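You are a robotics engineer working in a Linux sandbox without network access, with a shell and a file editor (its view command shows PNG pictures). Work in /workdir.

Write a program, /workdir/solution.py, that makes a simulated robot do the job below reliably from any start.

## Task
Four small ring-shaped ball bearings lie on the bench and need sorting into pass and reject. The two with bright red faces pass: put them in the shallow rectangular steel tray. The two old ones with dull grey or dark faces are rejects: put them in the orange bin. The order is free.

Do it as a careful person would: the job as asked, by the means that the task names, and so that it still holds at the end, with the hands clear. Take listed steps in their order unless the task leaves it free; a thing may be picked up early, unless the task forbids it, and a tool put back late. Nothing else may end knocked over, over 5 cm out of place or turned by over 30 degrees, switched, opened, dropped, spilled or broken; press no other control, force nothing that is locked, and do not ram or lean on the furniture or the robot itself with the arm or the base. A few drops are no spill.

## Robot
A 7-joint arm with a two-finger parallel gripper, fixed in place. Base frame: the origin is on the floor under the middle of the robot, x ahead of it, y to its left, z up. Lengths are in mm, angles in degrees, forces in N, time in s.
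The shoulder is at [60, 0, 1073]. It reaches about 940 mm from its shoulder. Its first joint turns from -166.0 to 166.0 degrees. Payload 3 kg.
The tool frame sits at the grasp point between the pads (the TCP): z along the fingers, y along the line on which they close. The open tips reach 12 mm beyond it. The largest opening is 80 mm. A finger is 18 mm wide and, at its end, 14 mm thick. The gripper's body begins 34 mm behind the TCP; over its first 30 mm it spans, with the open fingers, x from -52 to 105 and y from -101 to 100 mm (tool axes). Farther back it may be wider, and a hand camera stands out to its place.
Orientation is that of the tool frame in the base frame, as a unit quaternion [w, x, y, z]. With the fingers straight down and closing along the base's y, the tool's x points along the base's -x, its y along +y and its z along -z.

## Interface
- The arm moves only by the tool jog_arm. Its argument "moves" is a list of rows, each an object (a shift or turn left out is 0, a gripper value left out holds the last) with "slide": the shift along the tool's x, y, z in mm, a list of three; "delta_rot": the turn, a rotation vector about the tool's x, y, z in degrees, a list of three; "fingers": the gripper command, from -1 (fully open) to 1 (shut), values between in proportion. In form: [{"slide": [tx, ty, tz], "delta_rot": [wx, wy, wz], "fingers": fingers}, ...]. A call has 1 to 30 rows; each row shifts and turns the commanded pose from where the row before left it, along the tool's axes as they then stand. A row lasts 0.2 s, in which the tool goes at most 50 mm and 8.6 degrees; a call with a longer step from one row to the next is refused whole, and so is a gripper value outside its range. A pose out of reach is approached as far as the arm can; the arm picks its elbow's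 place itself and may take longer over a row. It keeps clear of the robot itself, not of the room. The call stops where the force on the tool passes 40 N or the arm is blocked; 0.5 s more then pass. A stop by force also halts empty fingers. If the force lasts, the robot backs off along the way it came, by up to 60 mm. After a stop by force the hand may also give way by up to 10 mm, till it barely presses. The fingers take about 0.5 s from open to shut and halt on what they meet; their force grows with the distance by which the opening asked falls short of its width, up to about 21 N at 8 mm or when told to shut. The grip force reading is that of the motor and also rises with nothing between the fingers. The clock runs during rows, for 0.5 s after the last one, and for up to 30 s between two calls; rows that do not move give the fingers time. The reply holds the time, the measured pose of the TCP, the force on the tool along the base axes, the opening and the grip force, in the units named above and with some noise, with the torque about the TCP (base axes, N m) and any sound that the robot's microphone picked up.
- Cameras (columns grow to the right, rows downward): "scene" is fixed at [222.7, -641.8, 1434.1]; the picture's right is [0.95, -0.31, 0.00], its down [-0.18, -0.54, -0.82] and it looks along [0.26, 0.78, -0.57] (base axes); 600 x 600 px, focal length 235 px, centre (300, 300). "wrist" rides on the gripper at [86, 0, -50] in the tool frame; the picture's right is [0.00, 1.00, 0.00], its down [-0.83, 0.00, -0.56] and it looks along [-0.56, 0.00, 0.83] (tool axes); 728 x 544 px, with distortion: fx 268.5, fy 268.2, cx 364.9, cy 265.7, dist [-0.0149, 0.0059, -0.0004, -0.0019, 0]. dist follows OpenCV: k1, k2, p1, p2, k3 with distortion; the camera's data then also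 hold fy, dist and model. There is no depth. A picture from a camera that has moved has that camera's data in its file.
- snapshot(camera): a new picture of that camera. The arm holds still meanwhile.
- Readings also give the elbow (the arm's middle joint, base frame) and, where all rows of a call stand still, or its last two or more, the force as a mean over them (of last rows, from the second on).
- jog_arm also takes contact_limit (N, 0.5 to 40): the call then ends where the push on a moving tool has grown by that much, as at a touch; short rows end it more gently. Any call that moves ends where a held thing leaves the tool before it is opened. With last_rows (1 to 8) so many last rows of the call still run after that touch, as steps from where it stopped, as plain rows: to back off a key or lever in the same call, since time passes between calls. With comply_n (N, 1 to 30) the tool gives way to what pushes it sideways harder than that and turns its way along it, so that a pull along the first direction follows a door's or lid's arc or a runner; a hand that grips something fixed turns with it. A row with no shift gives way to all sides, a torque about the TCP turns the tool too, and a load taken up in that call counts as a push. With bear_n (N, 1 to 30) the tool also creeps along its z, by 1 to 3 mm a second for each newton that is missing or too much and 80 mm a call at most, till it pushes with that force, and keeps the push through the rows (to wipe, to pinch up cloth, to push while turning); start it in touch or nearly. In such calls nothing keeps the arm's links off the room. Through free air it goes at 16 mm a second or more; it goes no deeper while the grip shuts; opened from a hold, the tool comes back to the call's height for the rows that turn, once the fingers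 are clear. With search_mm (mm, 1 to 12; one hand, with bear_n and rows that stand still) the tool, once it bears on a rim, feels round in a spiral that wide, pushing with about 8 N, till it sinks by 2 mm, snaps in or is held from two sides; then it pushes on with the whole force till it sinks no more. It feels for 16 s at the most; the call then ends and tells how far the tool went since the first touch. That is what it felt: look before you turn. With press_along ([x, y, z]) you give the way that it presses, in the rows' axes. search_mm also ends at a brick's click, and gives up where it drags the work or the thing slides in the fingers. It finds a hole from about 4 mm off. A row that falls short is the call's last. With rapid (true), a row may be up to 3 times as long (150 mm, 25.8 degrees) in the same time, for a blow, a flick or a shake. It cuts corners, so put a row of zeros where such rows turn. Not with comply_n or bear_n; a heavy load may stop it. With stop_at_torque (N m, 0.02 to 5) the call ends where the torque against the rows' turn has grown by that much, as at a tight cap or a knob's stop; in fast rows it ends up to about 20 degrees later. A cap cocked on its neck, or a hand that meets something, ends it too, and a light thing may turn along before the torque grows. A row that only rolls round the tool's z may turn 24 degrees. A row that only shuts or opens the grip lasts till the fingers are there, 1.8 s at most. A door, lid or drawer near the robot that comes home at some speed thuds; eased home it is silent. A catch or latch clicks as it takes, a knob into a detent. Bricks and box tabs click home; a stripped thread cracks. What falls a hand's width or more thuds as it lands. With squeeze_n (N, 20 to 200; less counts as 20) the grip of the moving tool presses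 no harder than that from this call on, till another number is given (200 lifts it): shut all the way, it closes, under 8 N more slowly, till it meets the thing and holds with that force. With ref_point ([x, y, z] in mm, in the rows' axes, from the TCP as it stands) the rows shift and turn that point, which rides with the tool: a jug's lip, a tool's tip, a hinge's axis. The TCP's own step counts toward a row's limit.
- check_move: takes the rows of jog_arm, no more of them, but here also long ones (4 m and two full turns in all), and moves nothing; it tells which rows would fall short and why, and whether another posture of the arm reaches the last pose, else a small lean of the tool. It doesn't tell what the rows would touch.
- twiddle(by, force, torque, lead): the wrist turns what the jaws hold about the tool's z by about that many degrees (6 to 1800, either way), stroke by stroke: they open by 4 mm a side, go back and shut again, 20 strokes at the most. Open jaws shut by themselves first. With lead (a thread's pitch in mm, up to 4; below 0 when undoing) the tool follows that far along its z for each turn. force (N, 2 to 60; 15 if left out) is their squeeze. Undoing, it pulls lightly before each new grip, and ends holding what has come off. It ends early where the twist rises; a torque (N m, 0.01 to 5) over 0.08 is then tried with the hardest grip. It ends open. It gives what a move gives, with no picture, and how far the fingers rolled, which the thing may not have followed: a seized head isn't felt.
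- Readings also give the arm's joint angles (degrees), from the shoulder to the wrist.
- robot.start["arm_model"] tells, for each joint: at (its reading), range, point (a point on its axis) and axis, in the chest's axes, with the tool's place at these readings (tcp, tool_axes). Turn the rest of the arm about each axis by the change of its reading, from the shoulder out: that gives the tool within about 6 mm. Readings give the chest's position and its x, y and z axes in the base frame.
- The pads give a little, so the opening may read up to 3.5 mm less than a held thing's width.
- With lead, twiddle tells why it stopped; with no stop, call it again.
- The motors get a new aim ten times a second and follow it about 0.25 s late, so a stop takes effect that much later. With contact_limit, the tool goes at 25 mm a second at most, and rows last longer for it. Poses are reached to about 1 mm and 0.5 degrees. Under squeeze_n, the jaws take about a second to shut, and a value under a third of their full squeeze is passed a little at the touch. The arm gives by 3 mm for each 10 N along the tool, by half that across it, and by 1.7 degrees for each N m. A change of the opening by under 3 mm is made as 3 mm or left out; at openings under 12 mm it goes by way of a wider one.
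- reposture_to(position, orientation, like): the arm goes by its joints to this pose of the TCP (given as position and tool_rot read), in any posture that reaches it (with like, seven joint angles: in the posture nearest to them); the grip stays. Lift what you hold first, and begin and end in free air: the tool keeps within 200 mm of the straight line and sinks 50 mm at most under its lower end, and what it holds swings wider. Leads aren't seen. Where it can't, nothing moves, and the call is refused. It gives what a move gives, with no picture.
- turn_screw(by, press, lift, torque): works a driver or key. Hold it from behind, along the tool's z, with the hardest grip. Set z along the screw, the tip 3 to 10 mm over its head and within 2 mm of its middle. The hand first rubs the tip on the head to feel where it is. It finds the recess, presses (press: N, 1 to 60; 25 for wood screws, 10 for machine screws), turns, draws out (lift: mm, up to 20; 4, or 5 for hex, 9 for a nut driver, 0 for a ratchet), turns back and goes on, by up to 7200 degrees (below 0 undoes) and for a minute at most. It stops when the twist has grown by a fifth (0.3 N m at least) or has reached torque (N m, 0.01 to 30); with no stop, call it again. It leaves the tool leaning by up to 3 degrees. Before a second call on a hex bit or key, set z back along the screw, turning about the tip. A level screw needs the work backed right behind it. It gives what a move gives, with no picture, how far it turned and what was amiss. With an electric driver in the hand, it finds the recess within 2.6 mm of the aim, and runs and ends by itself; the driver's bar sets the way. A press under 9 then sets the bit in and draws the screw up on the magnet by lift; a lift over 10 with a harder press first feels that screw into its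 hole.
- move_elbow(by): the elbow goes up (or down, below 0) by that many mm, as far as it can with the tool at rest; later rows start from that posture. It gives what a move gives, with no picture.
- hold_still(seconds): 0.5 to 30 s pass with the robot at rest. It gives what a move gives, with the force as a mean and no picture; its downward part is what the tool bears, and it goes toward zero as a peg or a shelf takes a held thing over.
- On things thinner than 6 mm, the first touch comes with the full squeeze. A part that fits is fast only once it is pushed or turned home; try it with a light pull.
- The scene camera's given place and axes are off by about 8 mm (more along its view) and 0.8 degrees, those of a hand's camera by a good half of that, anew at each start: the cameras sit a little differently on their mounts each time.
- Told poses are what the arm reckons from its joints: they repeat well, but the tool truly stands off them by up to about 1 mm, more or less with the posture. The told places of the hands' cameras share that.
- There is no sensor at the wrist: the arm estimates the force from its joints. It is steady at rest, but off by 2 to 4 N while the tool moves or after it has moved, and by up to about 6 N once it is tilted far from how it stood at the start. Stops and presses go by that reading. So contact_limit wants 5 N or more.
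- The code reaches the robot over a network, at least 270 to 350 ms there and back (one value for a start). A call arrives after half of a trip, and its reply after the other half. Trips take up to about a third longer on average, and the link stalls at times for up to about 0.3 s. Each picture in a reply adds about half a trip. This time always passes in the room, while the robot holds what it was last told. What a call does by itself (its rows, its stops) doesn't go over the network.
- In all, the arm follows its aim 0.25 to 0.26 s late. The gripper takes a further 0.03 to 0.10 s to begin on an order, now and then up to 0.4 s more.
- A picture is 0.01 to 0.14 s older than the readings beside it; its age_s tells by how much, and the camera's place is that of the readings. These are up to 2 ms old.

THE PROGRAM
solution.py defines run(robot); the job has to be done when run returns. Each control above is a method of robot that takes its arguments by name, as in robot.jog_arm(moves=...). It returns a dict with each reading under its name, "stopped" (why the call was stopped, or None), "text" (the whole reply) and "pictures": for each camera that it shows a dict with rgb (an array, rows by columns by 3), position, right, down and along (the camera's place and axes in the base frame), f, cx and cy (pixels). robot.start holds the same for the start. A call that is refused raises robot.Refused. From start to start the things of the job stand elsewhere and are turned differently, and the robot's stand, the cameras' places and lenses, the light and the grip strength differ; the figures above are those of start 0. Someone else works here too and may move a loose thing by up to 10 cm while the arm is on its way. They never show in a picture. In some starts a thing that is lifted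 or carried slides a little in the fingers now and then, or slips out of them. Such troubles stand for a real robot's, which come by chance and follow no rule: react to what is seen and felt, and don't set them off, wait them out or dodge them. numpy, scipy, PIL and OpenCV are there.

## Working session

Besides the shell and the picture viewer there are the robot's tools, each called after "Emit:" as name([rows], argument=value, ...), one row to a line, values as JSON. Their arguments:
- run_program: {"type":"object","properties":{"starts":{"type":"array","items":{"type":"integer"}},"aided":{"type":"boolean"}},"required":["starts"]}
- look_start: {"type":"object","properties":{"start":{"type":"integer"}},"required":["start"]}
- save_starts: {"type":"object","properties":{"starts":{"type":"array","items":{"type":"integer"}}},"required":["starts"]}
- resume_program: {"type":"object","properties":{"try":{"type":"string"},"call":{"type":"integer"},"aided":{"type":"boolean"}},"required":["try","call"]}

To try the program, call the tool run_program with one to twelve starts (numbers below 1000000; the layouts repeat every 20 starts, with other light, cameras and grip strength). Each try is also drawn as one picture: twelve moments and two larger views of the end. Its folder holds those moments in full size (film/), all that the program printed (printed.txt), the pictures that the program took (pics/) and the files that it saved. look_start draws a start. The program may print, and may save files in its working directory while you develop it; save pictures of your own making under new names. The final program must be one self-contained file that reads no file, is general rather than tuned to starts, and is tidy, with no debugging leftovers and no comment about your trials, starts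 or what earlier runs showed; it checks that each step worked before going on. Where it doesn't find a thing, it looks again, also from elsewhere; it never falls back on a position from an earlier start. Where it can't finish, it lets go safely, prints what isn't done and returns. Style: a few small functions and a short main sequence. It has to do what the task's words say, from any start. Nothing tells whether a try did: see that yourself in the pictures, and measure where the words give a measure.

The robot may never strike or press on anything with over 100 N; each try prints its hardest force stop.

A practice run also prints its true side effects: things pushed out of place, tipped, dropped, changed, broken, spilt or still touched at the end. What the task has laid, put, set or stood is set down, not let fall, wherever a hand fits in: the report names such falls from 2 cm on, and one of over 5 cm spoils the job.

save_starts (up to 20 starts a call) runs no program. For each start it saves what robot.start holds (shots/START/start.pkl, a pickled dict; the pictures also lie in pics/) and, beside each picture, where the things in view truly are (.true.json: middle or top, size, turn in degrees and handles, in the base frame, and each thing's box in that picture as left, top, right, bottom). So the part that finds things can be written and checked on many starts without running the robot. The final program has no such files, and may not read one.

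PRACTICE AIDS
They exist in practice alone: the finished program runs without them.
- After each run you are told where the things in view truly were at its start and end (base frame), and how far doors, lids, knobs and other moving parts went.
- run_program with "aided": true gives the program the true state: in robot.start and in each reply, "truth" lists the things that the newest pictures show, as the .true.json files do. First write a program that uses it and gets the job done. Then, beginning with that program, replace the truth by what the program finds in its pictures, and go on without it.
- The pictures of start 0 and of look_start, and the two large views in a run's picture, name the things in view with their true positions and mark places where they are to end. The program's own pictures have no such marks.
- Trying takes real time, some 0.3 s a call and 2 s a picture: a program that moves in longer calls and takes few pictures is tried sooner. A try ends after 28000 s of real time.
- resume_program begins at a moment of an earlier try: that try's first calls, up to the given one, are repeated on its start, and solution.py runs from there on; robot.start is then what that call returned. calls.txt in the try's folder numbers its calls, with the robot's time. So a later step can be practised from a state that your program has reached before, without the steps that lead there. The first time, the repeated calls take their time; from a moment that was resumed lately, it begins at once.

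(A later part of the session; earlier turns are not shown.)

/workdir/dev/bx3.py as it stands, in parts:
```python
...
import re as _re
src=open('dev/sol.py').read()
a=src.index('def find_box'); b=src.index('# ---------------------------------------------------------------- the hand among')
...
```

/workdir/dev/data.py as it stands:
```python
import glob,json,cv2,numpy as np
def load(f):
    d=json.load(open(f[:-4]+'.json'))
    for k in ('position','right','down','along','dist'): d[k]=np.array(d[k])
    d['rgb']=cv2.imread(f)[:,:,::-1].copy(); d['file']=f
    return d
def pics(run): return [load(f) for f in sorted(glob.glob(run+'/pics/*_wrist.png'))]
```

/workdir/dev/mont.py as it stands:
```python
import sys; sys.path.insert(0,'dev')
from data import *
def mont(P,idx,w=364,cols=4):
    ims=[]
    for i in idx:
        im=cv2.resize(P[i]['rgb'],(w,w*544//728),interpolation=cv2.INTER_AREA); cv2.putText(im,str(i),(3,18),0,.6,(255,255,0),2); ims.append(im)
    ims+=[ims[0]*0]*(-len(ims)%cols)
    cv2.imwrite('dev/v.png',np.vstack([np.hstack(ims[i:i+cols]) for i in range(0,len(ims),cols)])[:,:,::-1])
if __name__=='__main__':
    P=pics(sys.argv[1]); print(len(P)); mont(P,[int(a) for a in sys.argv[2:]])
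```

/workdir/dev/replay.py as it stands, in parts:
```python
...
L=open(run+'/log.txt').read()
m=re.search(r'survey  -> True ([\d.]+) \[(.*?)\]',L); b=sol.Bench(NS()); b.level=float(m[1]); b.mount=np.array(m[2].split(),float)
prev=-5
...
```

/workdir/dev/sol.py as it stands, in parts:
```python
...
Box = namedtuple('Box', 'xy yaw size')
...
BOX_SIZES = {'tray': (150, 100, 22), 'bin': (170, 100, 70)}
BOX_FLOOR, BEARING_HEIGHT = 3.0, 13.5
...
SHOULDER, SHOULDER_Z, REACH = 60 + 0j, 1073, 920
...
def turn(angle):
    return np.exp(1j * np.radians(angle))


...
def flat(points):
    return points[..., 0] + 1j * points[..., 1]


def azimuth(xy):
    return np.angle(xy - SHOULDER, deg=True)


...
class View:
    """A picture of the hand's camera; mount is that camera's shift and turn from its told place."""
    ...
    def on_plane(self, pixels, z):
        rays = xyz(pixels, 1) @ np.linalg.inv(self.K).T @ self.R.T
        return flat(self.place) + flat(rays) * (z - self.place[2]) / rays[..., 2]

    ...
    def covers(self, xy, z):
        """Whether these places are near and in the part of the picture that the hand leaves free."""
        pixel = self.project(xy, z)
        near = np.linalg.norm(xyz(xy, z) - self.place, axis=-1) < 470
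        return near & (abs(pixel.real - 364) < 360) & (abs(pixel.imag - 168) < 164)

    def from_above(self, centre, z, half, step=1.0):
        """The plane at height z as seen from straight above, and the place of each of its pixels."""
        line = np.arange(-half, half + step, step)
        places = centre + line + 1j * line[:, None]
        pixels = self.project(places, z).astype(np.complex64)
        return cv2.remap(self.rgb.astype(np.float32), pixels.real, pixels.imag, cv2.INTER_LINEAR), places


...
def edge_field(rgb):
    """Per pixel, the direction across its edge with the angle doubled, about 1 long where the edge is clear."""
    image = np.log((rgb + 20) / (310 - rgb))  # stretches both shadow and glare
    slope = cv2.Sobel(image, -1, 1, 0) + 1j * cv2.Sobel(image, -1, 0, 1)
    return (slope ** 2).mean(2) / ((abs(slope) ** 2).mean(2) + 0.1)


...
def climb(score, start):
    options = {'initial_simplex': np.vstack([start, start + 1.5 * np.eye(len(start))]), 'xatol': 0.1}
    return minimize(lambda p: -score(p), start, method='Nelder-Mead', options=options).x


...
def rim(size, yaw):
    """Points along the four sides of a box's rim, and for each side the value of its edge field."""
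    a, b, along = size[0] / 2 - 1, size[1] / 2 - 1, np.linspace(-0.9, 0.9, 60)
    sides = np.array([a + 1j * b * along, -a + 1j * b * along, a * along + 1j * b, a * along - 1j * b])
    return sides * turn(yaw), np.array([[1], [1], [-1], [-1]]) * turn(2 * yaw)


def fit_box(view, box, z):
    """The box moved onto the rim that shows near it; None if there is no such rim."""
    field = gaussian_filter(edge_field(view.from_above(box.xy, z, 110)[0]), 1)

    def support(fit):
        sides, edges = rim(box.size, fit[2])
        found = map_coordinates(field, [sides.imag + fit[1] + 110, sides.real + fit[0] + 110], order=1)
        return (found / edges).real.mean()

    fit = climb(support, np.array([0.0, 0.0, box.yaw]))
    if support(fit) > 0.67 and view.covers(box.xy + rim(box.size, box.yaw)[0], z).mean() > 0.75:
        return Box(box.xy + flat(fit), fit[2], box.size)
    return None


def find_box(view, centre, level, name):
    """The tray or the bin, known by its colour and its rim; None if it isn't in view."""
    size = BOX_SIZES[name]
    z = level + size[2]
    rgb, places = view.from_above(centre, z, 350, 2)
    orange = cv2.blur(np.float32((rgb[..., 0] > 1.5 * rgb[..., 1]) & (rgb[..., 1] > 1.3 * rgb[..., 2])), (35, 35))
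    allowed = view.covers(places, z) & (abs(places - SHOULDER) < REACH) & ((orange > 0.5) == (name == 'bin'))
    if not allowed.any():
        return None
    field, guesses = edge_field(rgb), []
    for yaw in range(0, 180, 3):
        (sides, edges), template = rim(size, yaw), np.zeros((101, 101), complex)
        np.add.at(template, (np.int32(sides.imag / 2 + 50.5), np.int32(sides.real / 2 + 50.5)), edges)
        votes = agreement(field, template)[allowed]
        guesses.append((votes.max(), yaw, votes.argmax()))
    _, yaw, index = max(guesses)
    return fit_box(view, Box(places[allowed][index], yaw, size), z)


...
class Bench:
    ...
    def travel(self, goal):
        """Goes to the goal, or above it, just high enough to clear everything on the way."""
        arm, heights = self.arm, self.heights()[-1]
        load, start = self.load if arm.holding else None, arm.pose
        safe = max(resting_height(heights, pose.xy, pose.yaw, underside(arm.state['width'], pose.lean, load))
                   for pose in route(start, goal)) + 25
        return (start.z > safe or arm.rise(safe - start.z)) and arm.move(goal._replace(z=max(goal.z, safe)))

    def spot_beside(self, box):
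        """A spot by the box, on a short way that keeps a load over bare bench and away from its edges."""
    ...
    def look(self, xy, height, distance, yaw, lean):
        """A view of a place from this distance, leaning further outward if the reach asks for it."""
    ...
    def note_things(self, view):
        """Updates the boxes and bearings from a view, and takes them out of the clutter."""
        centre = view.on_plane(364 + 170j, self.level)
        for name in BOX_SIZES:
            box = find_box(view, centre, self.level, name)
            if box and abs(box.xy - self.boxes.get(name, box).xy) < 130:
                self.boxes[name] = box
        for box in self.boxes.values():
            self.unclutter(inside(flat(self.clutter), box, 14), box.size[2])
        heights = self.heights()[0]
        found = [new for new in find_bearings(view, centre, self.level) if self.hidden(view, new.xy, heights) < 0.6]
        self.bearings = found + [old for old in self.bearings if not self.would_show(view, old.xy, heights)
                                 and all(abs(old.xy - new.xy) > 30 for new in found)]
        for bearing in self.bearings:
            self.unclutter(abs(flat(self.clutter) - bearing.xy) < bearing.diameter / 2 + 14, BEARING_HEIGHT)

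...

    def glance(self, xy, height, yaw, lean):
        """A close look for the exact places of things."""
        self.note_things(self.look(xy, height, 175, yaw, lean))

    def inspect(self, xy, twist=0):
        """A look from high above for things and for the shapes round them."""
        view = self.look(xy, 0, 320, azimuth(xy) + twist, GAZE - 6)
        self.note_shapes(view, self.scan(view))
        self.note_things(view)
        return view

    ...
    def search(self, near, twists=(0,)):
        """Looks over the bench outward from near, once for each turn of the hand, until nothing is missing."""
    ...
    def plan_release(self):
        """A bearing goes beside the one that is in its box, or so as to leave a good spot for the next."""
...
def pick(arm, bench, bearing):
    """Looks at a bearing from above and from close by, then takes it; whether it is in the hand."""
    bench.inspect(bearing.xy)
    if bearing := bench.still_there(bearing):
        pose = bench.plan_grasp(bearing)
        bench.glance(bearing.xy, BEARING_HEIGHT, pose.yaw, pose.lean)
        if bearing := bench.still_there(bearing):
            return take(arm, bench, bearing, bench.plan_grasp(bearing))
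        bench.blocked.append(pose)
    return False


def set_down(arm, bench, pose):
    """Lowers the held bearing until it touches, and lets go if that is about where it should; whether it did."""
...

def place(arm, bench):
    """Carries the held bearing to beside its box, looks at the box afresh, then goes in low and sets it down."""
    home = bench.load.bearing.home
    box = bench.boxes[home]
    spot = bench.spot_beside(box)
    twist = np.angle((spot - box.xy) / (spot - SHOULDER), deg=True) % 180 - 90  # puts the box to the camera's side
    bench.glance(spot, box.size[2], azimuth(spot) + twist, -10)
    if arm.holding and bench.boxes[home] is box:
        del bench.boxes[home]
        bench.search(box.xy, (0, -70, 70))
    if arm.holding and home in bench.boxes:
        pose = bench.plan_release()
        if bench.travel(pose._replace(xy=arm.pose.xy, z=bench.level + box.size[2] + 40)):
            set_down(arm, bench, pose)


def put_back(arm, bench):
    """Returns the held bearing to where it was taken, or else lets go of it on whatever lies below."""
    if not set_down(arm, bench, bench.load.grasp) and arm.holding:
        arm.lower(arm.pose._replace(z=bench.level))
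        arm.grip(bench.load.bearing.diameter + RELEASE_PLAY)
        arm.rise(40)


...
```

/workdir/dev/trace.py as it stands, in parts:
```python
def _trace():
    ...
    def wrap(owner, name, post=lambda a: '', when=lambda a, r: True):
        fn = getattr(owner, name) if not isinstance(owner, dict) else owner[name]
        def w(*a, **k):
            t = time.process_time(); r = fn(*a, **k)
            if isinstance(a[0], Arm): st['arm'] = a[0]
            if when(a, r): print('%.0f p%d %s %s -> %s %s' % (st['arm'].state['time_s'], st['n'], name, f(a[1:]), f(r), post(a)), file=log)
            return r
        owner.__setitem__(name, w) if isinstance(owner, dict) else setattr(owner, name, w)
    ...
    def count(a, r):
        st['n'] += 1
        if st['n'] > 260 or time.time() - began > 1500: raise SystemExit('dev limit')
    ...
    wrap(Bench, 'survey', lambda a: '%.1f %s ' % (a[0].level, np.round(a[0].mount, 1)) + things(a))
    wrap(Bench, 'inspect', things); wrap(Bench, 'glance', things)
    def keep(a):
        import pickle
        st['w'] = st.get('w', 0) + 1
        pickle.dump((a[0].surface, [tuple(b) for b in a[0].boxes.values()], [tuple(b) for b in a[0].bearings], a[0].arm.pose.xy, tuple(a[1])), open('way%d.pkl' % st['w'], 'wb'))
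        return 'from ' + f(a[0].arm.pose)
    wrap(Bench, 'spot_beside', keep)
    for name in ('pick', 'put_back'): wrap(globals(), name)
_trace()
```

```bash
cd /workdir; cat > dev/brief.py <<'EOF'
import sys,re
for run in sys.argv[1:]:
    print('==',run)
    L=open(run+'/log.txt').read().split('\n'); out=[]
    for i,l in enumerate(L):
        if 'left the' in l: out.append('SLIP '+re.sub(r' stopped.*','',l))
        elif ' move ' in l: out.append(l[:150])
        elif ' lower ' in l: out.append(re.sub(r' P\([^)]*\)\[',' [',l))
        elif 'pick' in l and 'False' in l or 'put_back' in l: out.append(l)
        elif ' spot_beside' in l:
            j=next(k for k in range(i+1,len(L)) if ' glance ' in L[k])
            if ' inspect ' in L[j+1] and 'left the' not in L[j-1]: out.append('REGLANCE '+L[j][:120])
    print('\n'.join(out))
EOF
python dev/brief.py runs/030_*
```

```text
== runs/030_start15
94 p23 lower P(319,473,897.6 tw0 l0 r539) -> -0.1 [1.2, 1.4, 1.0] q[ 71  13 -10 129   4  37  -2]
114 p24 lower P(495,312,916.1 tw-8 l0 r535) 8 -> -1.0 [-1.1, 2.2, 0.9] q[ 55  11 -20 129   6  39   3]
143 p29 lower P(442,494,897.6 tw20 l0 r624) -> 0.3 [0.4, 0.0, 1.4] q[ 60  25  -9 110   5  44 -23]
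SLIP 148 p29 move P(418,381,1070.3 tw23 l-10 r523) -> False P(433,439,1029.8 tw21 l-5 r576)
177 p35 lower P(438,466,897.6 tw70 l0 r600) -> 0.5 [-0.6, 0.5, 1.0] q[ 53  21  -2 116   1  42 -70]
SLIP 182 p35 move P(419,382,1070.3 tw23 l-10 r525) -> False P(432,431,1027.3 tw50 l-4 r569)
211 p41 lower P(432,445,897.6 tw90 l0 r580) -> 0.6 [-0.2, 1.7, 0.5] q[ 47  19   2 120  -1  40 -89]
233 p42 lower P(506,367,916.1 tw-12 l0 r578) 8 -> -0.7 [0.2, 0.7, 0.8] q[ 40  16   0 121   0  41  12]
263 p47 lower P(382,593,895.9 tw0 l-5 r675) -> -0.4 [0.9, 1.8, 1.1] q[ 53  31   8 102  -7  41   4]
SLIP 268 p47 move P(262,726,1022.3 tw-21 l-10 r753) -> False P(348,638,967.3 tw-7 l-6 r700)
294 p53 lower P(371,610,895.9 tw-0 l-5 r684) -> 0.5 [0.7, 0.9, 1.1] q[53 33 10 99 -9 42  5]
SLIP 297 p53 move P(370,610,940.5 tw0 l-5 r684) -> False P(371,609,941.3 tw0 l-5 r684)
324 p59 lower P(371,611,895.9 tw0 l-5 r686) -> -0.5 [2.3, 0.3, 0.2] q[51 33 12 99 -9 42  6]
347 p60 lower P(164,800,898.7 tw-40 l-5 r806) 8 -> 0.5 [1.6, 1.2, 1.4] q[ 78  60  10  50 -13  65  45]
374 p65 lower P(113,655,895.9 tw0 l-5 r657) -> 0.8 [1.4, 1.4, 1.2] q[ 66  30  20 106 -15  40   9]
403 p66 lower P(163,749,899.7 tw-30 l-5 r756) 8 -> 0.9 [1.8, 0.6, 1.0] q[ 73  46  12  76 -14  54  37]
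== runs/030_start34
115 p25 lower P(206,570,899.2 tw30 l0 r588) -> -0.6 [1.7, 0.7, -0.3] q[ 84  20  -9 118   5  41 -33]
REGLANCE 121 p26 glance (378,437) 70 112.4 -10 ->  t46(322,456) b46(332,586) t40(148,601) X70(461,472,123) X22(78,761,159)
142 p28 lower P(477,450,917.7 tw22 l0 r613) 8 -> -1.0 [0.4, 0.1, 1.0] q[ 65  23 -19 112  10  45 -29]
172 p33 lower P(321,457,896.7 tw-10 l0 r526) -> -0.6 [0.9, 1.9, 0.7] q[ 78  12 -18 132   6  36   5]
SLIP 178 p33 move P(96,665,1023.9 tw-83 l-10 r666) -> False P(175,616,1000.8 tw-63 l-7 r627)
209 p39 lower P(332,588,899.2 tw-70 l0 r648) -> 0.9 [-0.4, 1.0, 2.1] q[ 81  30 -18 104  12  47  62]
230 p40 lower P(438,485,917.7 tw-2 l0 r615) 8 -> -1.3 [-1.4, 1.4, 0.6] q[ 69  23 -17 112  10  46  -4]
261 p45 lower P(213,600,896.7 tw-40 l0 r619) -> -0.6 [-0.6, 1.9, 2.5] q[ 88  25 -13 111   8  43  34]
REGLANCE 266 p46 glance (87,663) 22 3.7 -10 ->  t40(143,605) b50(479,448) b48(438,485) X22(81,760,160) X70(462,472,123)
290 p48 lower P(101,755,899.2 tw22 l0 r756) 8 -> 2.0 [-1.0, 1.2, 2.1] q[ 86  48   0  70   0  61 -21]
319 p53 lower P(144,604,896.7 tw0 l0 r610) -> -0.4 [0.1, 1.4, 1.5] q[ 85  23  -3 114   2  42  -1]
REGLANCE 326 p54 glance (85,664) 22 3.7 -10 ->  t48(102,756) b50(479,448) b48(438,485) X70(462,472,123) X22(78,761,160)
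350 p56 lower P(51,773,899.8 tw28 l0 r774) 8 -> 5.4 [-0.4, 0.6, 1.3] q[ 87  53   4  61  -4  65 -26]
== runs/030_start48
117 p27 lower P(338,445,897.7 tw0 l0 r525) -> -0.4 [-0.1, 0.4, -1.1] q[ 75  12 -17 132   6  36  -4]
138 p28 lower P(502,372,916.2 tw-18 l0 r578) 8 -> -0.3 [0.0, -0.4, -0.7] q[ 64  18 -24 120  11  42  10]
169 p33 lower P(193,868,900.6 tw0 l-30 r878) -> -0.4 [0.3, 0.6, 0.2] q[84 63 -5 54  7 32 -3]
197 p34 lower P(510,426,916.2 tw-91 l0 r620) 8 -> -0.5 [0.8, 1.0, -0.8] q[ 63  24 -21 111  12  46  83]
230 p39 lower P(292,622,895.9 tw0 l-5 r663) -> -0.8 [0.0, 0.4, -0.1] q[ 69  29   0 105   0  39   0]
232 p39 pick  t46(292,623) -> False 
260 p44 lower P(305,701,895.9 tw0 l-5 r742) -> 1.3 [1.5, 0.0, 0.0] q[71 42  0 82  0 50  0]
288 p45 lower P(-26,791,900.2 tw-12 l-5 r796) 8 -> 0.9 [0.1, 0.2, 0.2] q[94 55  4 59 -5 60 14]
317 p50 lower P(110,642,895.9 tw0 l-5 r644) -> -1.2 [1.1, -0.4, -1.5] q[ 81  26   4 110  -3  38   2]
SLIP 322 p50 move P(97,724,1022.4 tw-36 l-10 r725) -> False P(100,706,1003.7 tw-28 l-9 r707)
348 p56 lower P(104,690,895.9 tw0 l-5 r691) -> 1.1 [1.4, 1.9, -0.8] q[82 33  4 97 -3 43  1]
373 p57 lower P(23,776,900.3 tw-78 l-5 r777) 8 -> 0.9 [-0.4, -0.9, 1.0] q[97 53 -6 61  0 64 79]
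390 p59 move P(533,425,1131.7 tw0 l12 r636) -> True P(532,426,1127.1 tw-0 l12 r636) None[-0.8, 0.4, -1.0]
== runs/030_start51
134 p27 lower P(291,560,897.6 tw0 l0 r605) -> -0.2 [-0.7, -1.3, 0.2] q[ 85  23 -18 114  10  43  -7]
157 p28 lower P(427,407,916.1 tw-88 l0 r548) 8 -> -1.2 [-0.9, 0.4, -1.0] q[ 76  14 -28 126  10  41  80]
189 p33 lower P(182,867,900.5 tw-10 l-30 r876) -> -0.1 [-1.2, -0.4, -0.8] q[ 88  63 -11  55   5  32  10]
215 p34 lower P(421,466,916.1 tw87 l0 r589) 8 -> 1.5 [-0.5, -0.9, 0.8] q[ 71  19 -20 118   9  43 -93]
250 p39 lower P(208,716,898.0 tw0 l-30 r731) -> -1.5 [0.6, 0.5, -2.5] q[ 88  35  -9 106  20   8 -14]
275 p40 lower P(-49,876,899.9 tw-2 l-30 r883) 8 -> 1.3 [2.0, -0.2, -1.1] q[102  65  -9  50  11  34  -2]
310 p45 lower P(286,434,898.0 tw-30 l-30 r489) -> -0.2 [-1.1, 1.2, -2.4] q[ 67   5 -10 145 -79  11 102]
339 p46 lower P(12,868,900.9 tw32 l-30 r869) 8 -> 1.1 [1.2, 1.6, -0.7] q[ 84  64  13  50   8  41 -43]
```

```bash
cd /workdir; python dev/mont.py runs/030_start34 26 40 46 54; python - <<'EOF'
import sys,re; sys.path.insert(0,'dev')
from data import *
import sol
from scipy.ndimage import gaussian_filter, map_coordinates
for run in sorted(glob.glob('runs/030_*')):
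    P=pics(run); L=open(run+'/log.txt').read().split('\n'); T='\n'.join(L)
    m=re.search(r'survey  -> True ([\d.]+) \[(.*?)\]',T); level=float(m[1]); mount=np.array(m[2].split(),float)
    for i,l in enumerate(L):
        if ' spot_beside' in l and 'left the' not in L[i+1]:
            h,x,y,a=map(int,re.search(r'X(\d+)\((-?\d+),(-?\d+),(-?\d+)\)',l).groups()); n=int(re.search(r' p(\d+) ',l)[1])+1
            name='bin' if h==70 else 'tray'; box=sol.Box(complex(x,y),a,sol.BOX_SIZES[name]); v=sol.View(P[n],mount); z=level+h
            field=gaussian_filter(sol.edge_field(v.from_above(box.xy,z,110)[0]),1)
            def sup(fit):
                sides,edges=sol.rim(box.size,fit[2]); return (map_coordinates(field,[sides.imag+fit[1]+110,sides.real+fit[0]+110],order=1)/edges).real.mean(1)
            fit=sol.climb(lambda f:sup(f).mean(),np.array([0,0,a*1.]))
            print(run[-7:],n,name,'cover %.2f'%v.covers(box.xy+sol.rim(box.size,a)[0],z).mean(),np.round(fit-[0,0,a],1),np.round(sup(fit),2),'%.2f'%sup(fit).mean(), sol.find_box(v,v.on_plane(364+170j,level),level,name) is not None)
EOF
```

```text
63
start15 24 bin cover 0.97 [ 0.4 -1.4  0.3] [0.86 0.85 0.88 0.88] 0.87 True
start15 42 bin cover 0.98 [-0.5 -1.6  0.3] [0.88 0.86 0.88 0.88] 0.88 True
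start15 60 tray cover 1.00 [-1.3  0.2  0.7] [0.75 0.82 0.94 0.89] 0.85 True
start15 66 tray cover 1.00 [ 0.8 -0.3  0. ] [0.71 0.79 0.88 0.87] 0.81 True
start34 26 bin cover 0.73 [-0.7 -1.5  0.4] [0.89 0.06 0.73 0.87] 0.64 False
start34 40 bin cover 0.80 [-0.7  2.4 -0.4] [0.74 0.44 0.66 0.9 ] 0.69 True
start34 46 tray cover 0.89 [ 4.1 -1.5 -0.6] [0.69 0.3  0.76 0.48] 0.56 False
start34 54 tray cover 0.88 [-0.4  0.2 -0.9] [0.53 0.87 0.75 0.5 ] 0.66 False
start48 28 bin cover 0.82 [-0.3  1.5 -0.6] [0.9  0.47 0.89 0.92] 0.79 True
start48 34 bin cover 0.80 [ 0.4  0.8 -0.4] [0.88 0.38 0.88 0.92] 0.77 True
start48 45 tray cover 0.98 [-1.8 -0.7 -0.7] [0.8  0.89 0.83 0.84] 0.84 True
start48 57 tray cover 0.96 [ 0.4  0.5 -0.6] [0.82 0.9  0.83 0.82] 0.84 True
start51 28 bin cover 0.90 [0.1 0.4 0.1] [0.86 0.79 0.92 0.91] 0.87 True
start51 34 bin cover 0.90 [-0.1 -0.4 -0.4] [0.87 0.7  0.89 0.88] 0.83 True
start51 40 tray cover 0.99 [-1.4  0.2 -0.8] [0.84 0.88 0.87 0.64] 0.81 True
start51 46 tray cover 1.00 [0.6 0.2 0.3] [0.91 0.9  0.81 0.76] 0.84 True
```

View /workdir/dev/v.png

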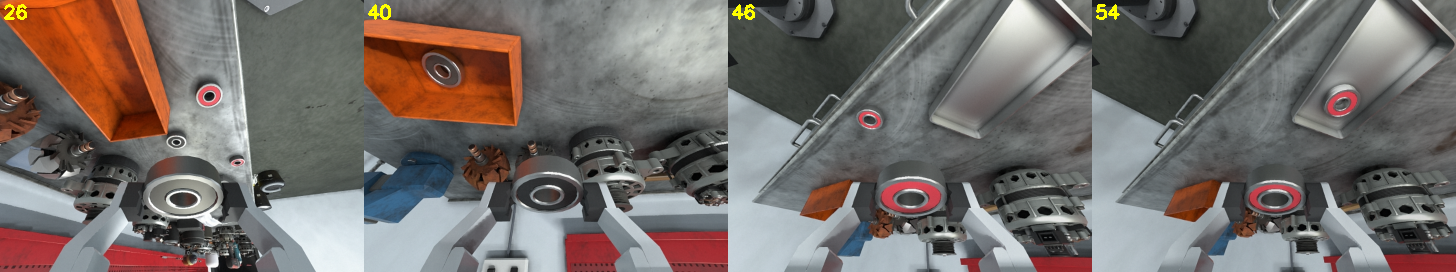

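```bash
cd /workdir; python - <<'EOF'
s = open('dev/sol.py').read()
def rep(a, b):
    global s
    assert s.count(a) == 1, (s.count(a), a)
    s = s.replace(a, b)
def between(a, b, new):
    global s
    i, j = s.index(a), s.index(b)
    s = s[:i] + new + s[j:]
between("def fit_box(", "def find_box(", '''def fit_box(view, box, z):
    """The box moved onto the rim that shows near it, and how clearly each of its sides shows."""
    field = gaussian_filter(edge_field(view.from_above(box.xy, z, 110)[0]), 1)

    def support(fit):
        sides, edges = rim(box.size, fit[2])
        found = map_coordinates(field, [sides.imag + fit[1] + 110, sides.real + fit[0] + 110], order=1)
        return (found / edges).real.mean(1)

    best = climb(lambda fit: support(fit).mean(), np.array([0.0, 0.0, box.yaw]))
    return Box(box.xy + flat(best), best[2], box.size), support(best)


''')
rep("""    return fit_box(view, Box(places[allowed][index], yaw, size), z)
""", """    box, clarity = fit_box(view, Box(places[allowed][index], yaw, size), z)
    return box if clarity.mean() > 0.67 and view.covers(box.xy + rim(size, box.yaw)[0], z).mean() > 0.75 else None
""")
rep("""            box = find_box(view, centre, self.level, name)
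            if box and abs(box.xy - self.boxes.get(name, box).xy) < 130:
                self.boxes[name] = box
""", """            box, known = find_box(view, centre, self.level, name), self.boxes.get(name)
            if box and (not known or abs(box.xy - centre) < 50 or 8 < abs(box.xy - known.xy) < 130):
                self.boxes[name] = box  # a slanting view counts only if the box is new or has been moved
""")
between("    def glance(self", "    def inspect(self", '''    def glance(self, xy, yaw, lean):
        """A close look for the exact place of a bearing."""
        self.note_things(self.look(xy, BEARING_HEIGHT, 165, yaw, lean))

    def unmoved(self, box):
        """Looks at a box from beside it, so that no load hangs over it; whether it stands where it stood."""
        spot = self.spot_beside(box)
        twist = np.angle((spot - box.xy) / (spot - SHOULDER), deg=True) % 180 - 90
        view = self.look(spot, box.size[2], 175, azimuth(spot) + twist, -10)
        seen, clarity = fit_box(view, box, self.level + box.size[2])
        return abs(seen.xy - box.xy) < 6 and min(clarity[:2].max(), clarity[2:].max()) > 0.55

''')
rep("bench.glance(bearing.xy, BEARING_HEIGHT, pose.yaw, pose.lean)", "bench.glance(bearing.xy, pose.yaw, pose.lean)")
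between("def place(", "def put_back(", '''def place(arm, bench):
    """Checks that the held bearing's box is still there, then comes in low from beside it and sets it down."""
    home = bench.load.bearing.home
    box = bench.boxes[home]
    if not bench.unmoved(box) and arm.holding:
        del bench.boxes[home]
        bench.search(box.xy, (0, -70, 70))
    if arm.holding and home in bench.boxes:
        pose = bench.plan_release()
        if bench.travel(pose._replace(xy=arm.pose.xy, z=bench.level + box.size[2] + 40)):
            set_down(arm, bench, pose)


''')
open('dev/sol.py', 'w').write(s)
t = open('dev/trace.py').read().replace("    for name in ('pick', 'put_back')", "    wrap(Bench, 'unmoved')\n    for name in ('pick', 'put_back')")
open('dev/trace.py', 'w').write(t)
t = open('dev/brief.py').read()
t = t[:t.index("        elif ' spot_beside'")] + "        elif 'unmoved' in l and 'False' in l and 'left the' not in L[i-1]: out.append('REGLANCE '+l)\n    print('\\n'.join(out))\n"
open('dev/brief.py', 'w').write(t)
EOF
python - <<'EOF'
import sys,re; sys.path.insert(0,'/workdir/dev')
from data import *
import sol
rng=np.random.default_rng(0)
for run in sorted(glob.glob('/workdir/runs/030_*')):
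    P=pics(run); L=open(run+'/log.txt').read().split('\n'); T='\n'.join(L)
    m=re.search(r'survey  -> True ([\d.]+) \[(.*?)\]',T); level=float(m[1]); mount=np.array(m[2].split(),float)
    for i,l in enumerate(L):
        if ' spot_beside' in l and 'left the' not in L[i+1]:
            h,x,y,a=map(int,re.search(r'X(\d+)\((-?\d+),(-?\d+),(-?\d+)\)',l).groups()); n=int(re.search(r' p(\d+) ',l)[1])+1
            name='bin' if h==70 else 'tray'; box=sol.Box(complex(x,y),a,sol.BOX_SIZES[name]); v=sol.View(P[n],mount); z=level+h
            def ok(b):
                seen,c=sol.fit_box(v,b,z); return abs(seen.xy-b.xy)<6 and min(c[:2].max(),c[2:].max())>0.55
            print(run[-7:],n,name,ok(box),'false yes: %d/40'%sum(ok(box._replace(xy=box.xy+rng.uniform(15,100)*sol.turn(rng.uniform(0,360)))) for _ in range(40)))
EOF
```

```text
start15 24 bin True false yes: 0/40
start15 42 bin True false yes: 0/40
start15 60 tray True false yes: 0/40
start15 66 tray True false yes: 0/40
start34 26 bin True false yes: 0/40
start34 40 bin True false yes: 0/40
start34 46 tray True false yes: 1/40
start34 54 tray True false yes: 1/40
start48 28 bin True false yes: 0/40
start48 34 bin True false yes: 0/40
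start48 45 tray True false yes: 3/40
start48 57 tray True false yes: 0/40
start51 28 bin True false yes: 0/40
start51 34 bin True false yes: 1/40
start51 40 tray True false yes: 0/40
start51 46 tray True false yes: 0/40
```

```bash
cd /workdir; python - <<'EOF'
s = open('dev/sol.py').read()
a = """            if box and (not known or abs(box.xy - centre) < 50 or 8 < abs(box.xy - known.xy) < 130):
                self.boxes[name] = box  # a slanting view counts only if the box is new or has been moved
"""
b = """            if box and (not known or 8 * (abs(box.xy - centre) > 50) <= abs(box.xy - known.xy) < 130):
                self.boxes[name] = box  # a slanting view counts only if the box is new or has been moved
"""
assert a in s
open('dev/sol.py', 'w').write(s.replace(a, b))
EOF
cat dev/sol.py dev/trace.py > solution.py; python -c "import ast;ast.parse(open('/workdir/solution.py').read())"
```

```text
(no output)
```

Emit:
run_program(starts=[17,18,19,26,32,36,81,102])

```text
start 17: the program ran to its end; ended at 327 s after 168 calls; force stops 0; side effects: none; picture: runs/031_start17/film.png
truly, at the start (base frame, mm): red-sealed bearing middle [158.0, 547.0, 886.0], turned 167.0 degrees; steel parts tray middle [117.0, 682.0, 891.0], turned -158.0 degrees; red-sealed bearing middle [311.0, 580.0, 886.0], turned -45.0 degrees; old bearing middle [317.0, 479.0, 887.0], turned -86.0 degrees; orange parts bin middle [404.0, 334.0, 915.0], turned 55.0 degrees; old bearing middle [243.0, 438.0, 887.0], turned -138.0 degrees
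truly, at the end (base frame, mm): red-sealed bearing middle [144.0, 688.0, 890.0], turned -118.0 degrees; steel parts tray middle [117.0, 682.0, 891.0], turned -158.0 degrees; red-sealed bearing middle [94.0, 671.0, 890.0], turned 3.0 degrees; old bearing middle [418.0, 358.0, 890.0], turned 176.0 degrees; orange parts bin middle [405.0, 334.0, 915.0], turned 55.0 degrees; old bearing middle [389.0, 311.0, 890.0], turned 159.0 degrees; fitted regulator middle [241.0, 878.0, 1022.0], turned -45.0 degrees; regulator screw middle [265.0, 868.0, 1009.0], turned -45.0 degrees; clean alternator middle [262.0, 898.0, 956.0], turned -45.0 degrees; shaft nut middle [414.0, 739.0, 1026.0], turned -25.0 degrees; ribbed pulley middle [414.0, 739.0, 1017.0], turned -25.0 degrees; pulley-up alternator middle [414.0, 739.0, 956.0], turned -25.0 degrees; upper middle drawer middle [45.0, 791.0, 736.0], slid to 0.0 (shut 0.0, open 320.0)
truly, parts that move: upper right drawer slides from 0 (shut) to 320 (open) mm: 0 at the start, 0 to 0 on the way, 0 at the end; vice jaw slides from 0 (shut) to 90 (open) mm: 30 at the start, 30 to 30 on the way, 30 at the end; vice handle turns from 0 (shut) to 6480 (open) degrees: 2160 at the start, 2160 to 2160 on the way, 2160 at the end; upper middle drawer slides from 0 (shut) to 320 (open) mm: 0 at the start, 0 to 0 on the way, 0 at the end; lower right drawer slides from 0 (shut) to 320 (open) mm: 0 at the start, 0 to 0 on the way, 0 at the end; lower middle drawer slides from 0 (shut) to 320 (open) mm: 0 at the start, 0 to 0 on the way, 0 at the end
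tray: both bearings are in it
bin: both bearings are in it

start 18: the program ran to its end; ended at 355 s after 176 calls; force stops 0; side effects: none; picture: runs/031_start18/film.png
truly, at the start (base frame, mm): red-sealed bearing middle [182.0, 492.0, 886.0], turned 23.0 degrees; steel parts tray middle [37.0, 706.0, 891.0], turned -4.0 degrees; red-sealed bearing middle [346.0, 601.0, 886.0], turned -154.0 degrees; old bearing middle [260.0, 679.0, 887.0], turned -150.0 degrees; orange parts bin middle [365.0, 391.0, 915.0], turned 177.0 degrees; old bearing middle [271.0, 531.0, 887.0], turned -110.0 degrees; shaft nut middle [413.0, 739.0, 1026.0], turned -25.0 degrees; ribbed pulley middle [413.0, 739.0, 1017.0], turned -25.0 degrees
truly, at the end (base frame, mm): red-sealed bearing middle [65.0, 705.0, 890.0], turned 55.0 degrees; steel parts tray middle [37.0, 706.0, 891.0], turned -4.0 degrees; red-sealed bearing middle [9.0, 709.0, 890.0], turned -94.0 degrees; old bearing middle [342.0, 396.0, 890.0], turned -166.0 degrees; orange parts bin middle [366.0, 391.0, 915.0], turned 177.0 degrees; old bearing middle [394.0, 386.0, 890.0], turned -119.0 degrees; fitted regulator middle [241.0, 878.0, 1022.0], turned -45.0 degrees; regulator screw middle [231.0, 901.0, 1009.0], turned -45.0 degrees; regulator screw middle [264.0, 868.0, 1009.0], turned -45.0 degrees; clean alternator middle [261.0, 898.0, 956.0], turned -45.0 degrees; upper middle drawer middle [45.0, 791.0, 736.0], slid to 0.0 (shut 0.0, open 320.0); ribbed pulley middle [413.0, 739.0, 1017.0], turned -25.0 degrees; pulley-up alternator middle [414.0, 739.0, 956.0], turned -25.0 degrees
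truly, parts that move: upper right drawer slides from 0 (shut) to 320 (open) mm: 0 at the start, 0 to 0 on the way, 0 at the end; vice jaw slides from 0 (shut) to 90 (open) mm: 30 at the start, 30 to 30 on the way, 30 at the end; vice handle turns from 0 (shut) to 6480 (open) degrees: 2160 at the start, 2160 to 2160 on the way, 2160 at the end; lamp switch turns from -12 (shut) to 12 (open) degrees: 12 at the start, 12 to 12 on the way, 12 at the end; charger switch turns from -12 (shut) to 12 (open) degrees: -12 at the start, -12 to -12 on the way, -12 at the end; upper middle drawer slides from 0 (shut) to 320 (open) mm: 0 at the start, 0 to 0 on the way, 0 at the end; lower right drawer slides from 0 (shut) to 320 (open) mm: 0 at the start, 0 to 0 on the way, 0 at the end; lower middle drawer slides from 0 (shut) to 320 (open) mm: 0 at the start, 0 to 0 on the way, 0 at the end
tray: both bearings are in it
bin: both bearings are in it

start 19: the program ran to its end; ended at 407 s after 221 calls; force stops 0; side effects: none; picture: runs/031_start19/film.png
truly, at the start (base frame, mm): red-sealed bearing middle [286.0, 535.0, 886.0], turned 30.0 degrees; steel parts tray middle [11.0, 719.0, 891.0], turned 48.0 degrees; red-sealed bearing middle [86.0, 591.0, 886.0], turned -35.0 degrees; old bearing middle [187.0, 603.0, 887.0], turned -8.0 degrees; orange parts bin middle [342.0, 391.0, 915.0], turned -157.0 degrees; old bearing middle [189.0, 460.0, 887.0], turned -108.0 degrees
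truly, at the end (base frame, mm): red-sealed bearing middle [34.0, 739.0, 890.0], turned 63.0 degrees; steel parts tray middle [11.0, 719.0, 891.0], turned 48.0 degrees; red-sealed bearing middle [-5.0, 698.0, 890.0], turned -33.0 degrees; old bearing middle [371.0, 401.0, 890.0], turned -3.0 degrees; orange parts bin middle [342.0, 391.0, 915.0], turned -157.0 degrees; old bearing middle [317.0, 381.0, 890.0], turned -125.0 degrees; fitted regulator middle [206.0, 842.0, 1022.0], turned -45.0 degrees; regulator screw middle [196.0, 866.0, 1009.0], turned -45.0 degrees; regulator screw middle [229.0, 833.0, 1009.0], turned -45.0 degrees; clean alternator middle [226.0, 863.0, 956.0], turned -45.0 degrees; upper middle drawer middle [10.0, 756.0, 736.0], slid to 0.0 (shut 0.0, open 320.0); shaft nut middle [378.0, 704.0, 1026.0], turned -25.0 degrees; ribbed pulley middle [378.0, 704.0, 1017.0], turned -25.0 degrees; pulley-up alternator middle [378.0, 703.0, 956.0], turned -25.0 degrees; sealed white parts bag middle [-145.0, 1076.0, 904.0]
truly, parts that move: upper right drawer slides from 0 (shut) to 320 (open) mm: 0 at the start, 0 to 0 on the way, 0 at the end; vice jaw slides from 0 (shut) to 90 (open) mm: 30 at the start, 30 to 30 on the way, 30 at the end; upper middle drawer slides from 0 (shut) to 320 (open) mm: 0 at the start, 0 to 0 on the way, 0 at the end
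tray: both bearings are in it
bin: both bearings are in it

start 26: the program ran to its end; ended at 324 s after 158 calls; force stops 0; side effects: none; picture: runs/031_start26/film.png
truly, at the start (base frame, mm): red-sealed bearing middle [175.0, 601.0, 886.0], turned 66.0 degrees; steel parts tray middle [107.0, 767.0, 891.0], turned 86.0 degrees; red-sealed bearing middle [363.0, 578.0, 886.0], turned -121.0 degrees; old bearing middle [297.0, 701.0, 887.0], turned 0.0 degrees; orange parts bin middle [515.0, 421.0, 915.0], turned 96.0 degrees; old bearing middle [308.0, 434.0, 887.0], turned 32.0 degrees
truly, at the end (base frame, mm): red-sealed bearing middle [107.0, 735.0, 890.0], turned 31.0 degrees; steel parts tray middle [107.0, 767.0, 891.0], turned 86.0 degrees; red-sealed bearing middle [112.0, 789.0, 890.0], turned -148.0 degrees; orange parts bin middle [516.0, 421.0, 915.0], turned 96.0 degrees; fitted regulator middle [277.0, 913.0, 1022.0], turned -45.0 degrees; regulator screw middle [267.0, 937.0, 1009.0], turned -45.0 degrees; regulator screw middle [300.0, 903.0, 1009.0], turned -45.0 degrees; clean alternator middle [297.0, 933.0, 956.0], turned -45.0 degrees; ribbed pulley middle [449.0, 774.0, 1017.0], turned -25.0 degrees; upper middle drawer middle [80.0, 826.0, 736.0], slid to 0.0 (shut 0.0, open 320.0); pulley-up alternator middle [449.0, 774.0, 956.0], turned -25.0 degrees
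truly, parts that move: upper right drawer slides from 0 (shut) to 320 (open) mm: 0 at the start, 0 to 0 on the way, 0 at the end; vice jaw slides from 0 (shut) to 90 (open) mm: 30 at the start, 30 to 30 on the way, 30 at the end; charger switch turns from -12 (shut) to 12 (open) degrees: -12 at the start, -12 to -12 on the way, -12 at the end; vice handle turns from 0 (shut) to 6480 (open) degrees: 2160 at the start, 2160 to 2160 on the way, 2160 at the end; upper middle drawer slides from 0 (shut) to 320 (open) mm: 0 at the start, 0 to 0 on the way, 0 at the end; lower right drawer slides from 0 (shut) to 320 (open) mm: 0 at the start, 0 to 0 on the way, 0 at the end; lower middle drawer slides from 0 (shut) to 320 (open) mm: 0 at the start, 0 to 0 on the way, 0 at the end
tray: both bearings are in it
bin: both bearings are in it

start 32: the program ran to its end; ended at 396 s after 209 calls; force stops 0; side effects: none; picture: runs/031_start32/film.png
truly, at the start (base frame, mm): red-sealed bearing middle [720.0, 158.0, 886.0], turned -83.0 degrees; steel parts tray middle [699.0, 556.0, 891.0], turned -8.0 degrees; red-sealed bearing middle [647.0, 402.0, 886.0], turned -140.0 degrees; old bearing middle [680.0, 320.0, 887.0], turned -90.0 degrees; orange parts bin middle [632.0, 26.0, 915.0], turned -46.0 degrees; old bearing middle [530.0, 186.0, 887.0], turned 94.0 degrees; shaft nut middle [865.0, 280.0, 1026.0], turned -70.0 degrees
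truly, at the end (base frame, mm): red-sealed bearing middle [670.0, 562.0, 890.0], turned -55.0 degrees; steel parts tray middle [699.0, 556.0, 891.0], turned -8.0 degrees; red-sealed bearing middle [720.0, 554.0, 890.0], turned -126.0 degrees; orange parts bin middle [632.0, 26.0, 915.0], turned -46.0 degrees; fitted regulator middle [841.0, 500.0, 1022.0], turned -90.0 degrees; regulator screw middle [851.0, 523.0, 1009.0], turned -90.0 degrees; regulator screw middle [851.0, 476.0, 1009.0], turned -90.0 degrees; clean alternator middle [870.0, 500.0, 956.0], turned -90.0 degrees; upper middle drawer middle [641.0, 577.0, 736.0], slid to 0.0 (shut 0.0, open 320.0); pulley-up alternator middle [865.0, 280.0, 956.0], turned -70.0 degrees; wire brush middle [1002.0, 441.0, 903.0], turned -88.0 degrees
truly, parts that move: upper right drawer slides from 0 (shut) to 320 (open) mm: 0 at the start, 0 to 0 on the way, 0 at the end; vice jaw slides from 0 (shut) to 90 (open) mm: 30 at the start, 30 to 30 on the way, 30 at the end; lamp switch turns from -12 (shut) to 12 (open) degrees: 12 at the start, 12 to 12 on the way, 12 at the end; charger switch turns from -12 (shut) to 12 (open) degrees: -12 at the start, -12 to -12 on the way, -12 at the end; upper middle drawer slides from 0 (shut) to 320 (open) mm: 0 at the start, 0 to 0 on the way, 0 at the end; lower right drawer slides from 0 (shut) to 320 (open) mm: 0 at the start, 0 to 0 on the way, 0 at the end; lower middle drawer slides from 0 (shut) to 320 (open) mm: 0 at the start, 0 to 0 on the way, 0 at the end
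tray: both bearings are in it
bin: both bearings are in it

start 36: the program ran to its end; ended at 385 s after 206 calls; force stops 0; side effects: old bearing was dropped, not set down; old bearing was let fall 9 cm into its place; picture: runs/031_start36/film.png
truly, at the start (base frame, mm): red-sealed bearing middle [530.0, 375.0, 886.0], turned -22.0 degrees; steel parts tray middle [468.0, 592.0, 891.0], turned -2.0 degrees; red-sealed bearing middle [502.0, 248.0, 886.0], turned 68.0 degrees; old bearing middle [613.0, 199.0, 887.0], turned 165.0 degrees; orange parts bin middle [569.0, 55.0, 915.0], turned -148.0 degrees; old bearing middle [459.0, 384.0, 887.0], turned 178.0 degrees; shaft nut middle [765.0, 280.0, 1026.0], turned -70.0 degrees; ribbed pulley middle [765.0, 280.0, 1017.0], turned -70.0 degrees; pulley-up alternator middle [765.0, 280.0, 956.0], turned -70.0 degrees; bright rotor middle [763.0, 140.0, 929.0], turned -90.0 degrees; fitted regulator middle [741.0, 500.0, 1022.0], turned -90.0 degrees
truly, at the end (base frame, mm): red-sealed bearing middle [503.0, 592.0, 890.0], turned -25.0 degrees; steel parts tray middle [468.0, 592.0, 891.0], turned -2.0 degrees; red-sealed bearing middle [446.0, 590.0, 890.0], turned 95.0 degrees; orange parts bin middle [570.0, 55.0, 915.0], turned -148.0 degrees; fitted regulator middle [741.0, 500.0, 1022.0], turned -90.0 degrees; regulator screw middle [751.0, 523.0, 1009.0], turned -90.0 degrees; clean alternator middle [770.0, 500.0, 956.0], turned -90.0 degrees; upper middle drawer middle [541.0, 577.0, 736.0], slid to 0.0 (shut 0.0, open 320.0); sealed white parts bag middle [658.0, 913.0, 904.0]
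truly, parts that move: vice jaw slides from 0 (shut) to 90 (open) mm: 30 at the start, 30 to 30 on the way, 30 at the end; upper right drawer slides from 0 (shut) to 320 (open) mm: 0 at the start, 0 to 0 on the way, 0 at the end; charger switch turns from -12 (shut) to 12 (open) degrees: -12 at the start, -12 to -12 on the way, -12 at the end; lamp switch turns from -12 (shut) to 12 (open) degrees: 12 at the start, 12 to 12 on the way, 12 at the end; vice handle turns from 0 (shut) to 6480 (open) degrees: 2160 at the start, 2160 to 2160 on the way, 2160 at the end; upper middle drawer slides from 0 (shut) to 320 (open) mm: 0 at the start, 0 to 0 on the way, 0 at the end; lower middle drawer slides from 0 (shut) to 320 (open) mm: 0 at the start, 0 to 0 on the way, 0 at the end; lower right drawer slides from 0 (shut) to 320 (open) mm: 0 at the start, 0 to 0 on the way, 0 at the end
tray: both bearings are in it
bin: both bearings are in it

start 81: the program ran to its end; ended at 318 s after 168 calls; force stops 0; side effects: none; picture: runs/031_start81/film.png
truly, at the start (base frame, mm): red-sealed bearing middle [184.0, 695.0, 886.0], turned 28.0 degrees; steel parts tray middle [76.0, 785.0, 891.0], turned 114.0 degrees; red-sealed bearing middle [355.0, 552.0, 886.0], turned -47.0 degrees; old bearing middle [140.0, 586.0, 887.0], turned 82.0 degrees; orange parts bin middle [339.0, 403.0, 915.0], turned 129.0 degrees; old bearing middle [182.0, 501.0, 887.0], turned 160.0 degrees
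truly, at the end (base frame, mm): red-sealed bearing middle [91.0, 754.0, 890.0], turned 98.0 degrees; steel parts tray middle [76.0, 785.0, 891.0], turned 114.0 degrees; red-sealed bearing middle [65.0, 792.0, 890.0], turned -29.0 degrees; old bearing middle [339.0, 371.0, 890.0], turned 35.0 degrees; orange parts bin middle [339.0, 404.0, 915.0], turned 129.0 degrees; old bearing middle [337.0, 426.0, 890.0], turned 83.0 degrees; fitted regulator middle [241.0, 878.0, 1022.0], turned -45.0 degrees; regulator screw middle [231.0, 901.0, 1009.0], turned -45.0 degrees; regulator screw middle [264.0, 868.0, 1009.0], turned -45.0 degrees; clean alternator middle [261.0, 898.0, 956.0], turned -45.0 degrees; shaft nut middle [413.0, 739.0, 1026.0], turned -25.0 degrees; ribbed pulley middle [413.0, 739.0, 1017.0], turned -25.0 degrees; upper middle drawer middle [45.0, 791.0, 736.0], slid to 0.0 (shut 0.0, open 320.0); pulley-up alternator middle [414.0, 739.0, 956.0], turned -25.0 degrees
truly, parts that move: upper right drawer slides from 0 (shut) to 320 (open) mm: 0 at the start, 0 to 0 on the way, 0 at the end; vice jaw slides from 0 (shut) to 90 (open) mm: 30 at the start, 30 to 30 on the way, 30 at the end; upper middle drawer slides from 0 (shut) to 320 (open) mm: 0 at the start, 0 to 0 on the way, 0 at the end; lower right drawer slides from 0 (shut) to 320 (open) mm: 0 at the start, 0 to 0 on the way, 0 at the end
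tray: both bearings are in it
bin: both bearings are in it

start 102: the program ran to its end; ended at 363 s after 175 calls; force stops 0; side effects: none; picture: runs/031_start102/film.png
truly, at the start (base frame, mm): red-sealed bearing middle [314.0, 324.0, 886.0], turned -135.0 degrees; steel parts tray middle [-12.0, 829.0, 891.0], turned 2.0 degrees; red-sealed bearing middle [297.0, 545.0, 886.0], turned 80.0 degrees; old bearing middle [327.0, 424.0, 887.0], turned -72.0 degrees; orange parts bin middle [443.0, 211.0, 915.0], turned 157.0 degrees; old bearing middle [264.0, 380.0, 887.0], turned 51.0 degrees
truly, at the end (base frame, mm): red-sealed bearing middle [12.0, 828.0, 890.0], turned -12.0 degrees; steel parts tray middle [-12.0, 829.0, 891.0], turned 2.0 degrees; red-sealed bearing middle [-41.0, 829.0, 890.0], turned 131.0 degrees; old bearing middle [417.0, 225.0, 890.0], turned -102.0 degrees; orange parts bin middle [443.0, 211.0, 915.0], turned 157.0 degrees; old bearing middle [466.0, 202.0, 890.0], turned -11.0 degrees; regulator screw middle [231.0, 831.0, 1009.0], turned -45.0 degrees; fitted regulator middle [241.0, 807.0, 1022.0], turned -45.0 degrees; regulator screw middle [264.0, 797.0, 1009.0], turned -45.0 degrees; sealed white parts bag middle [-110.0, 1040.0, 904.0]; clean alternator middle [261.0, 827.0, 956.0], turned -45.0 degrees; black screwdriver middle [-199.0, 995.0, 892.0], turned 10.0 degrees
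truly, parts that move: upper right drawer slides from 0 (shut) to 320 (open) mm: 0 at the start, 0 to 0 on the way, 0 at the end; vice jaw slides from 0 (shut) to 90 (open) mm: 30 at the start, 30 to 30 on the way, 30 at the end; upper middle drawer slides from 0 (shut) to 320 (open) mm: 0 at the start, 0 to 0 on the way, 0 at the end; vice handle turns from 0 (shut) to 6480 (open) degrees: 2160 at the start, 2160 to 2160 on the way, 2160 at the end; lower right drawer slides from 0 (shut) to 320 (open) mm: 0 at the start, 0 to 0 on the way, 0 at the end
tray: both bearings are in it
bin: both bearings are in it
```

```bash
cd /workdir; python dev/brief.py runs/031_* | grep -v " lower "; python dev/brief.py runs/031_start36 | grep lower
```

```text
== runs/031_start102
SLIP 215 p35 move P(18,742,1022.6 tw-82 l-10 r743) -> False P(203,635,976.6 tw-33 l-16 r651)
== runs/031_start17
199 p35 pick  t46(310,579) -> False 
== runs/031_start18
SLIP 111 p25 move P(365,482,1071.3 tw-50 l-10 r571) -> False P(307,514,1020.1 tw-19 l-4 r571)
== runs/031_start19
SLIP 198 p35 move P(186,602,988.9 tw-0 l-0 r615) -> False P(188,602,973.4 tw0 l-0 r615)
SLIP 227 p41 move P(185,602,988.9 tw-0 l-0 r615) -> False P(186,603,989.4 tw-0 l0 r616)
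SLIP 307 p53 move P(95,680,1022.7 tw-29 l-10 r681) -> False P(95,679,1023.1 tw-29 l-10 r680)
SLIP 336 p59 move P(95,680,1022.7 tw-29 l-10 r681) -> False P(98,680,1013.7 tw-25 l-9 r681)
== runs/031_start26
== runs/031_start32
SLIP 156 p31 move P(694,93,1071.4 tw-44 l-10 r641) -> False P(692,255,1013.2 tw-12 l-3 r682)
SLIP 186 p37 move P(694,93,1071.4 tw-44 l-10 r641) -> False P(698,209,1022.9 tw-18 l-4 r671)
SLIP 266 p49 move P(645,401,941.7 tw-0 l-20 r709) -> False P(645,401,941.8 tw-0 l-20 r709)
== runs/031_start36
113 p27 pick  b52(459,384) -> False 
SLIP 194 p38 move P(614,201,996.1 tw10 l10 r589) -> False P(614,201,978.9 tw10 l10 r589)
SLIP 234 p45 move P(549,38,998.4 tw-28 l0 r491) -> False P(549,37,998.5 tw-29 l-0 r490)
SLIP 264 p50 move P(500,249,946.2 tw-0 l-0 r506) -> False P(500,248,945.4 tw-0 l0 r505)
== runs/031_start81
94 p23 pick  b52(181,502) -> False 
111 p27 lower P(459,385,897.3 tw-10 l0 r554) -> -0.7 [-1.6, -1.2, -0.5] q[ 56  16 -12 126   5  38   6]
139 p32 lower P(492,469,897.3 tw0 l0 r638) -> -0.5 [-1.2, -0.8, 0.5] q[ 56  27  -9 107   6  45  -3]
160 p33 lower P(592,70,915.8 tw-31 l0 r537) 8 -> 0.1 [-2.1, -1.7, 1.4] q[ 32  12 -24 129   7  39  25]
191 p38 lower P(613,200,898.7 tw10 l10 r588) -> 0.1 [-1.5, -2.8, 0.1] q[ 36  25 -16 110   6  55 -14]
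222 p44 lower P(613,199,898.7 tw10 l10 r588) -> 0.9 [-1.6, -0.8, 1.4] q[ 34  24 -15 110   6  55 -14]
260 p50 lower P(501,249,894.8 tw0 l0 r506) -> 1.3 [-0.9, -0.4, -0.5] q[ 33   9  -3 136   0  34   0]
288 p56 lower P(503,247,894.8 tw0 l0 r508) -> 0.4 [-0.7, -1.9, -2.6] q[ 30   9  -1 135   0  34   0]
312 p57 lower P(445,588,898.4 tw-11 l0 r703) 8 -> 1.0 [-2.1, -0.2, 0.8] q[46 38 12 88 -9 53 16]
340 p62 lower P(529,376,894.8 tw0 l0 r601) -> 0.3 [-2.0, 0.1, -0.7] q[ 30  22   8 116  -5  41   3]
359 p63 lower P(503,592,898.2 tw-18 l0 r739) 8 -> 1.1 [-2.0, 0.0, -0.1] q[ 44  45  12  76 -10  59  22]
```

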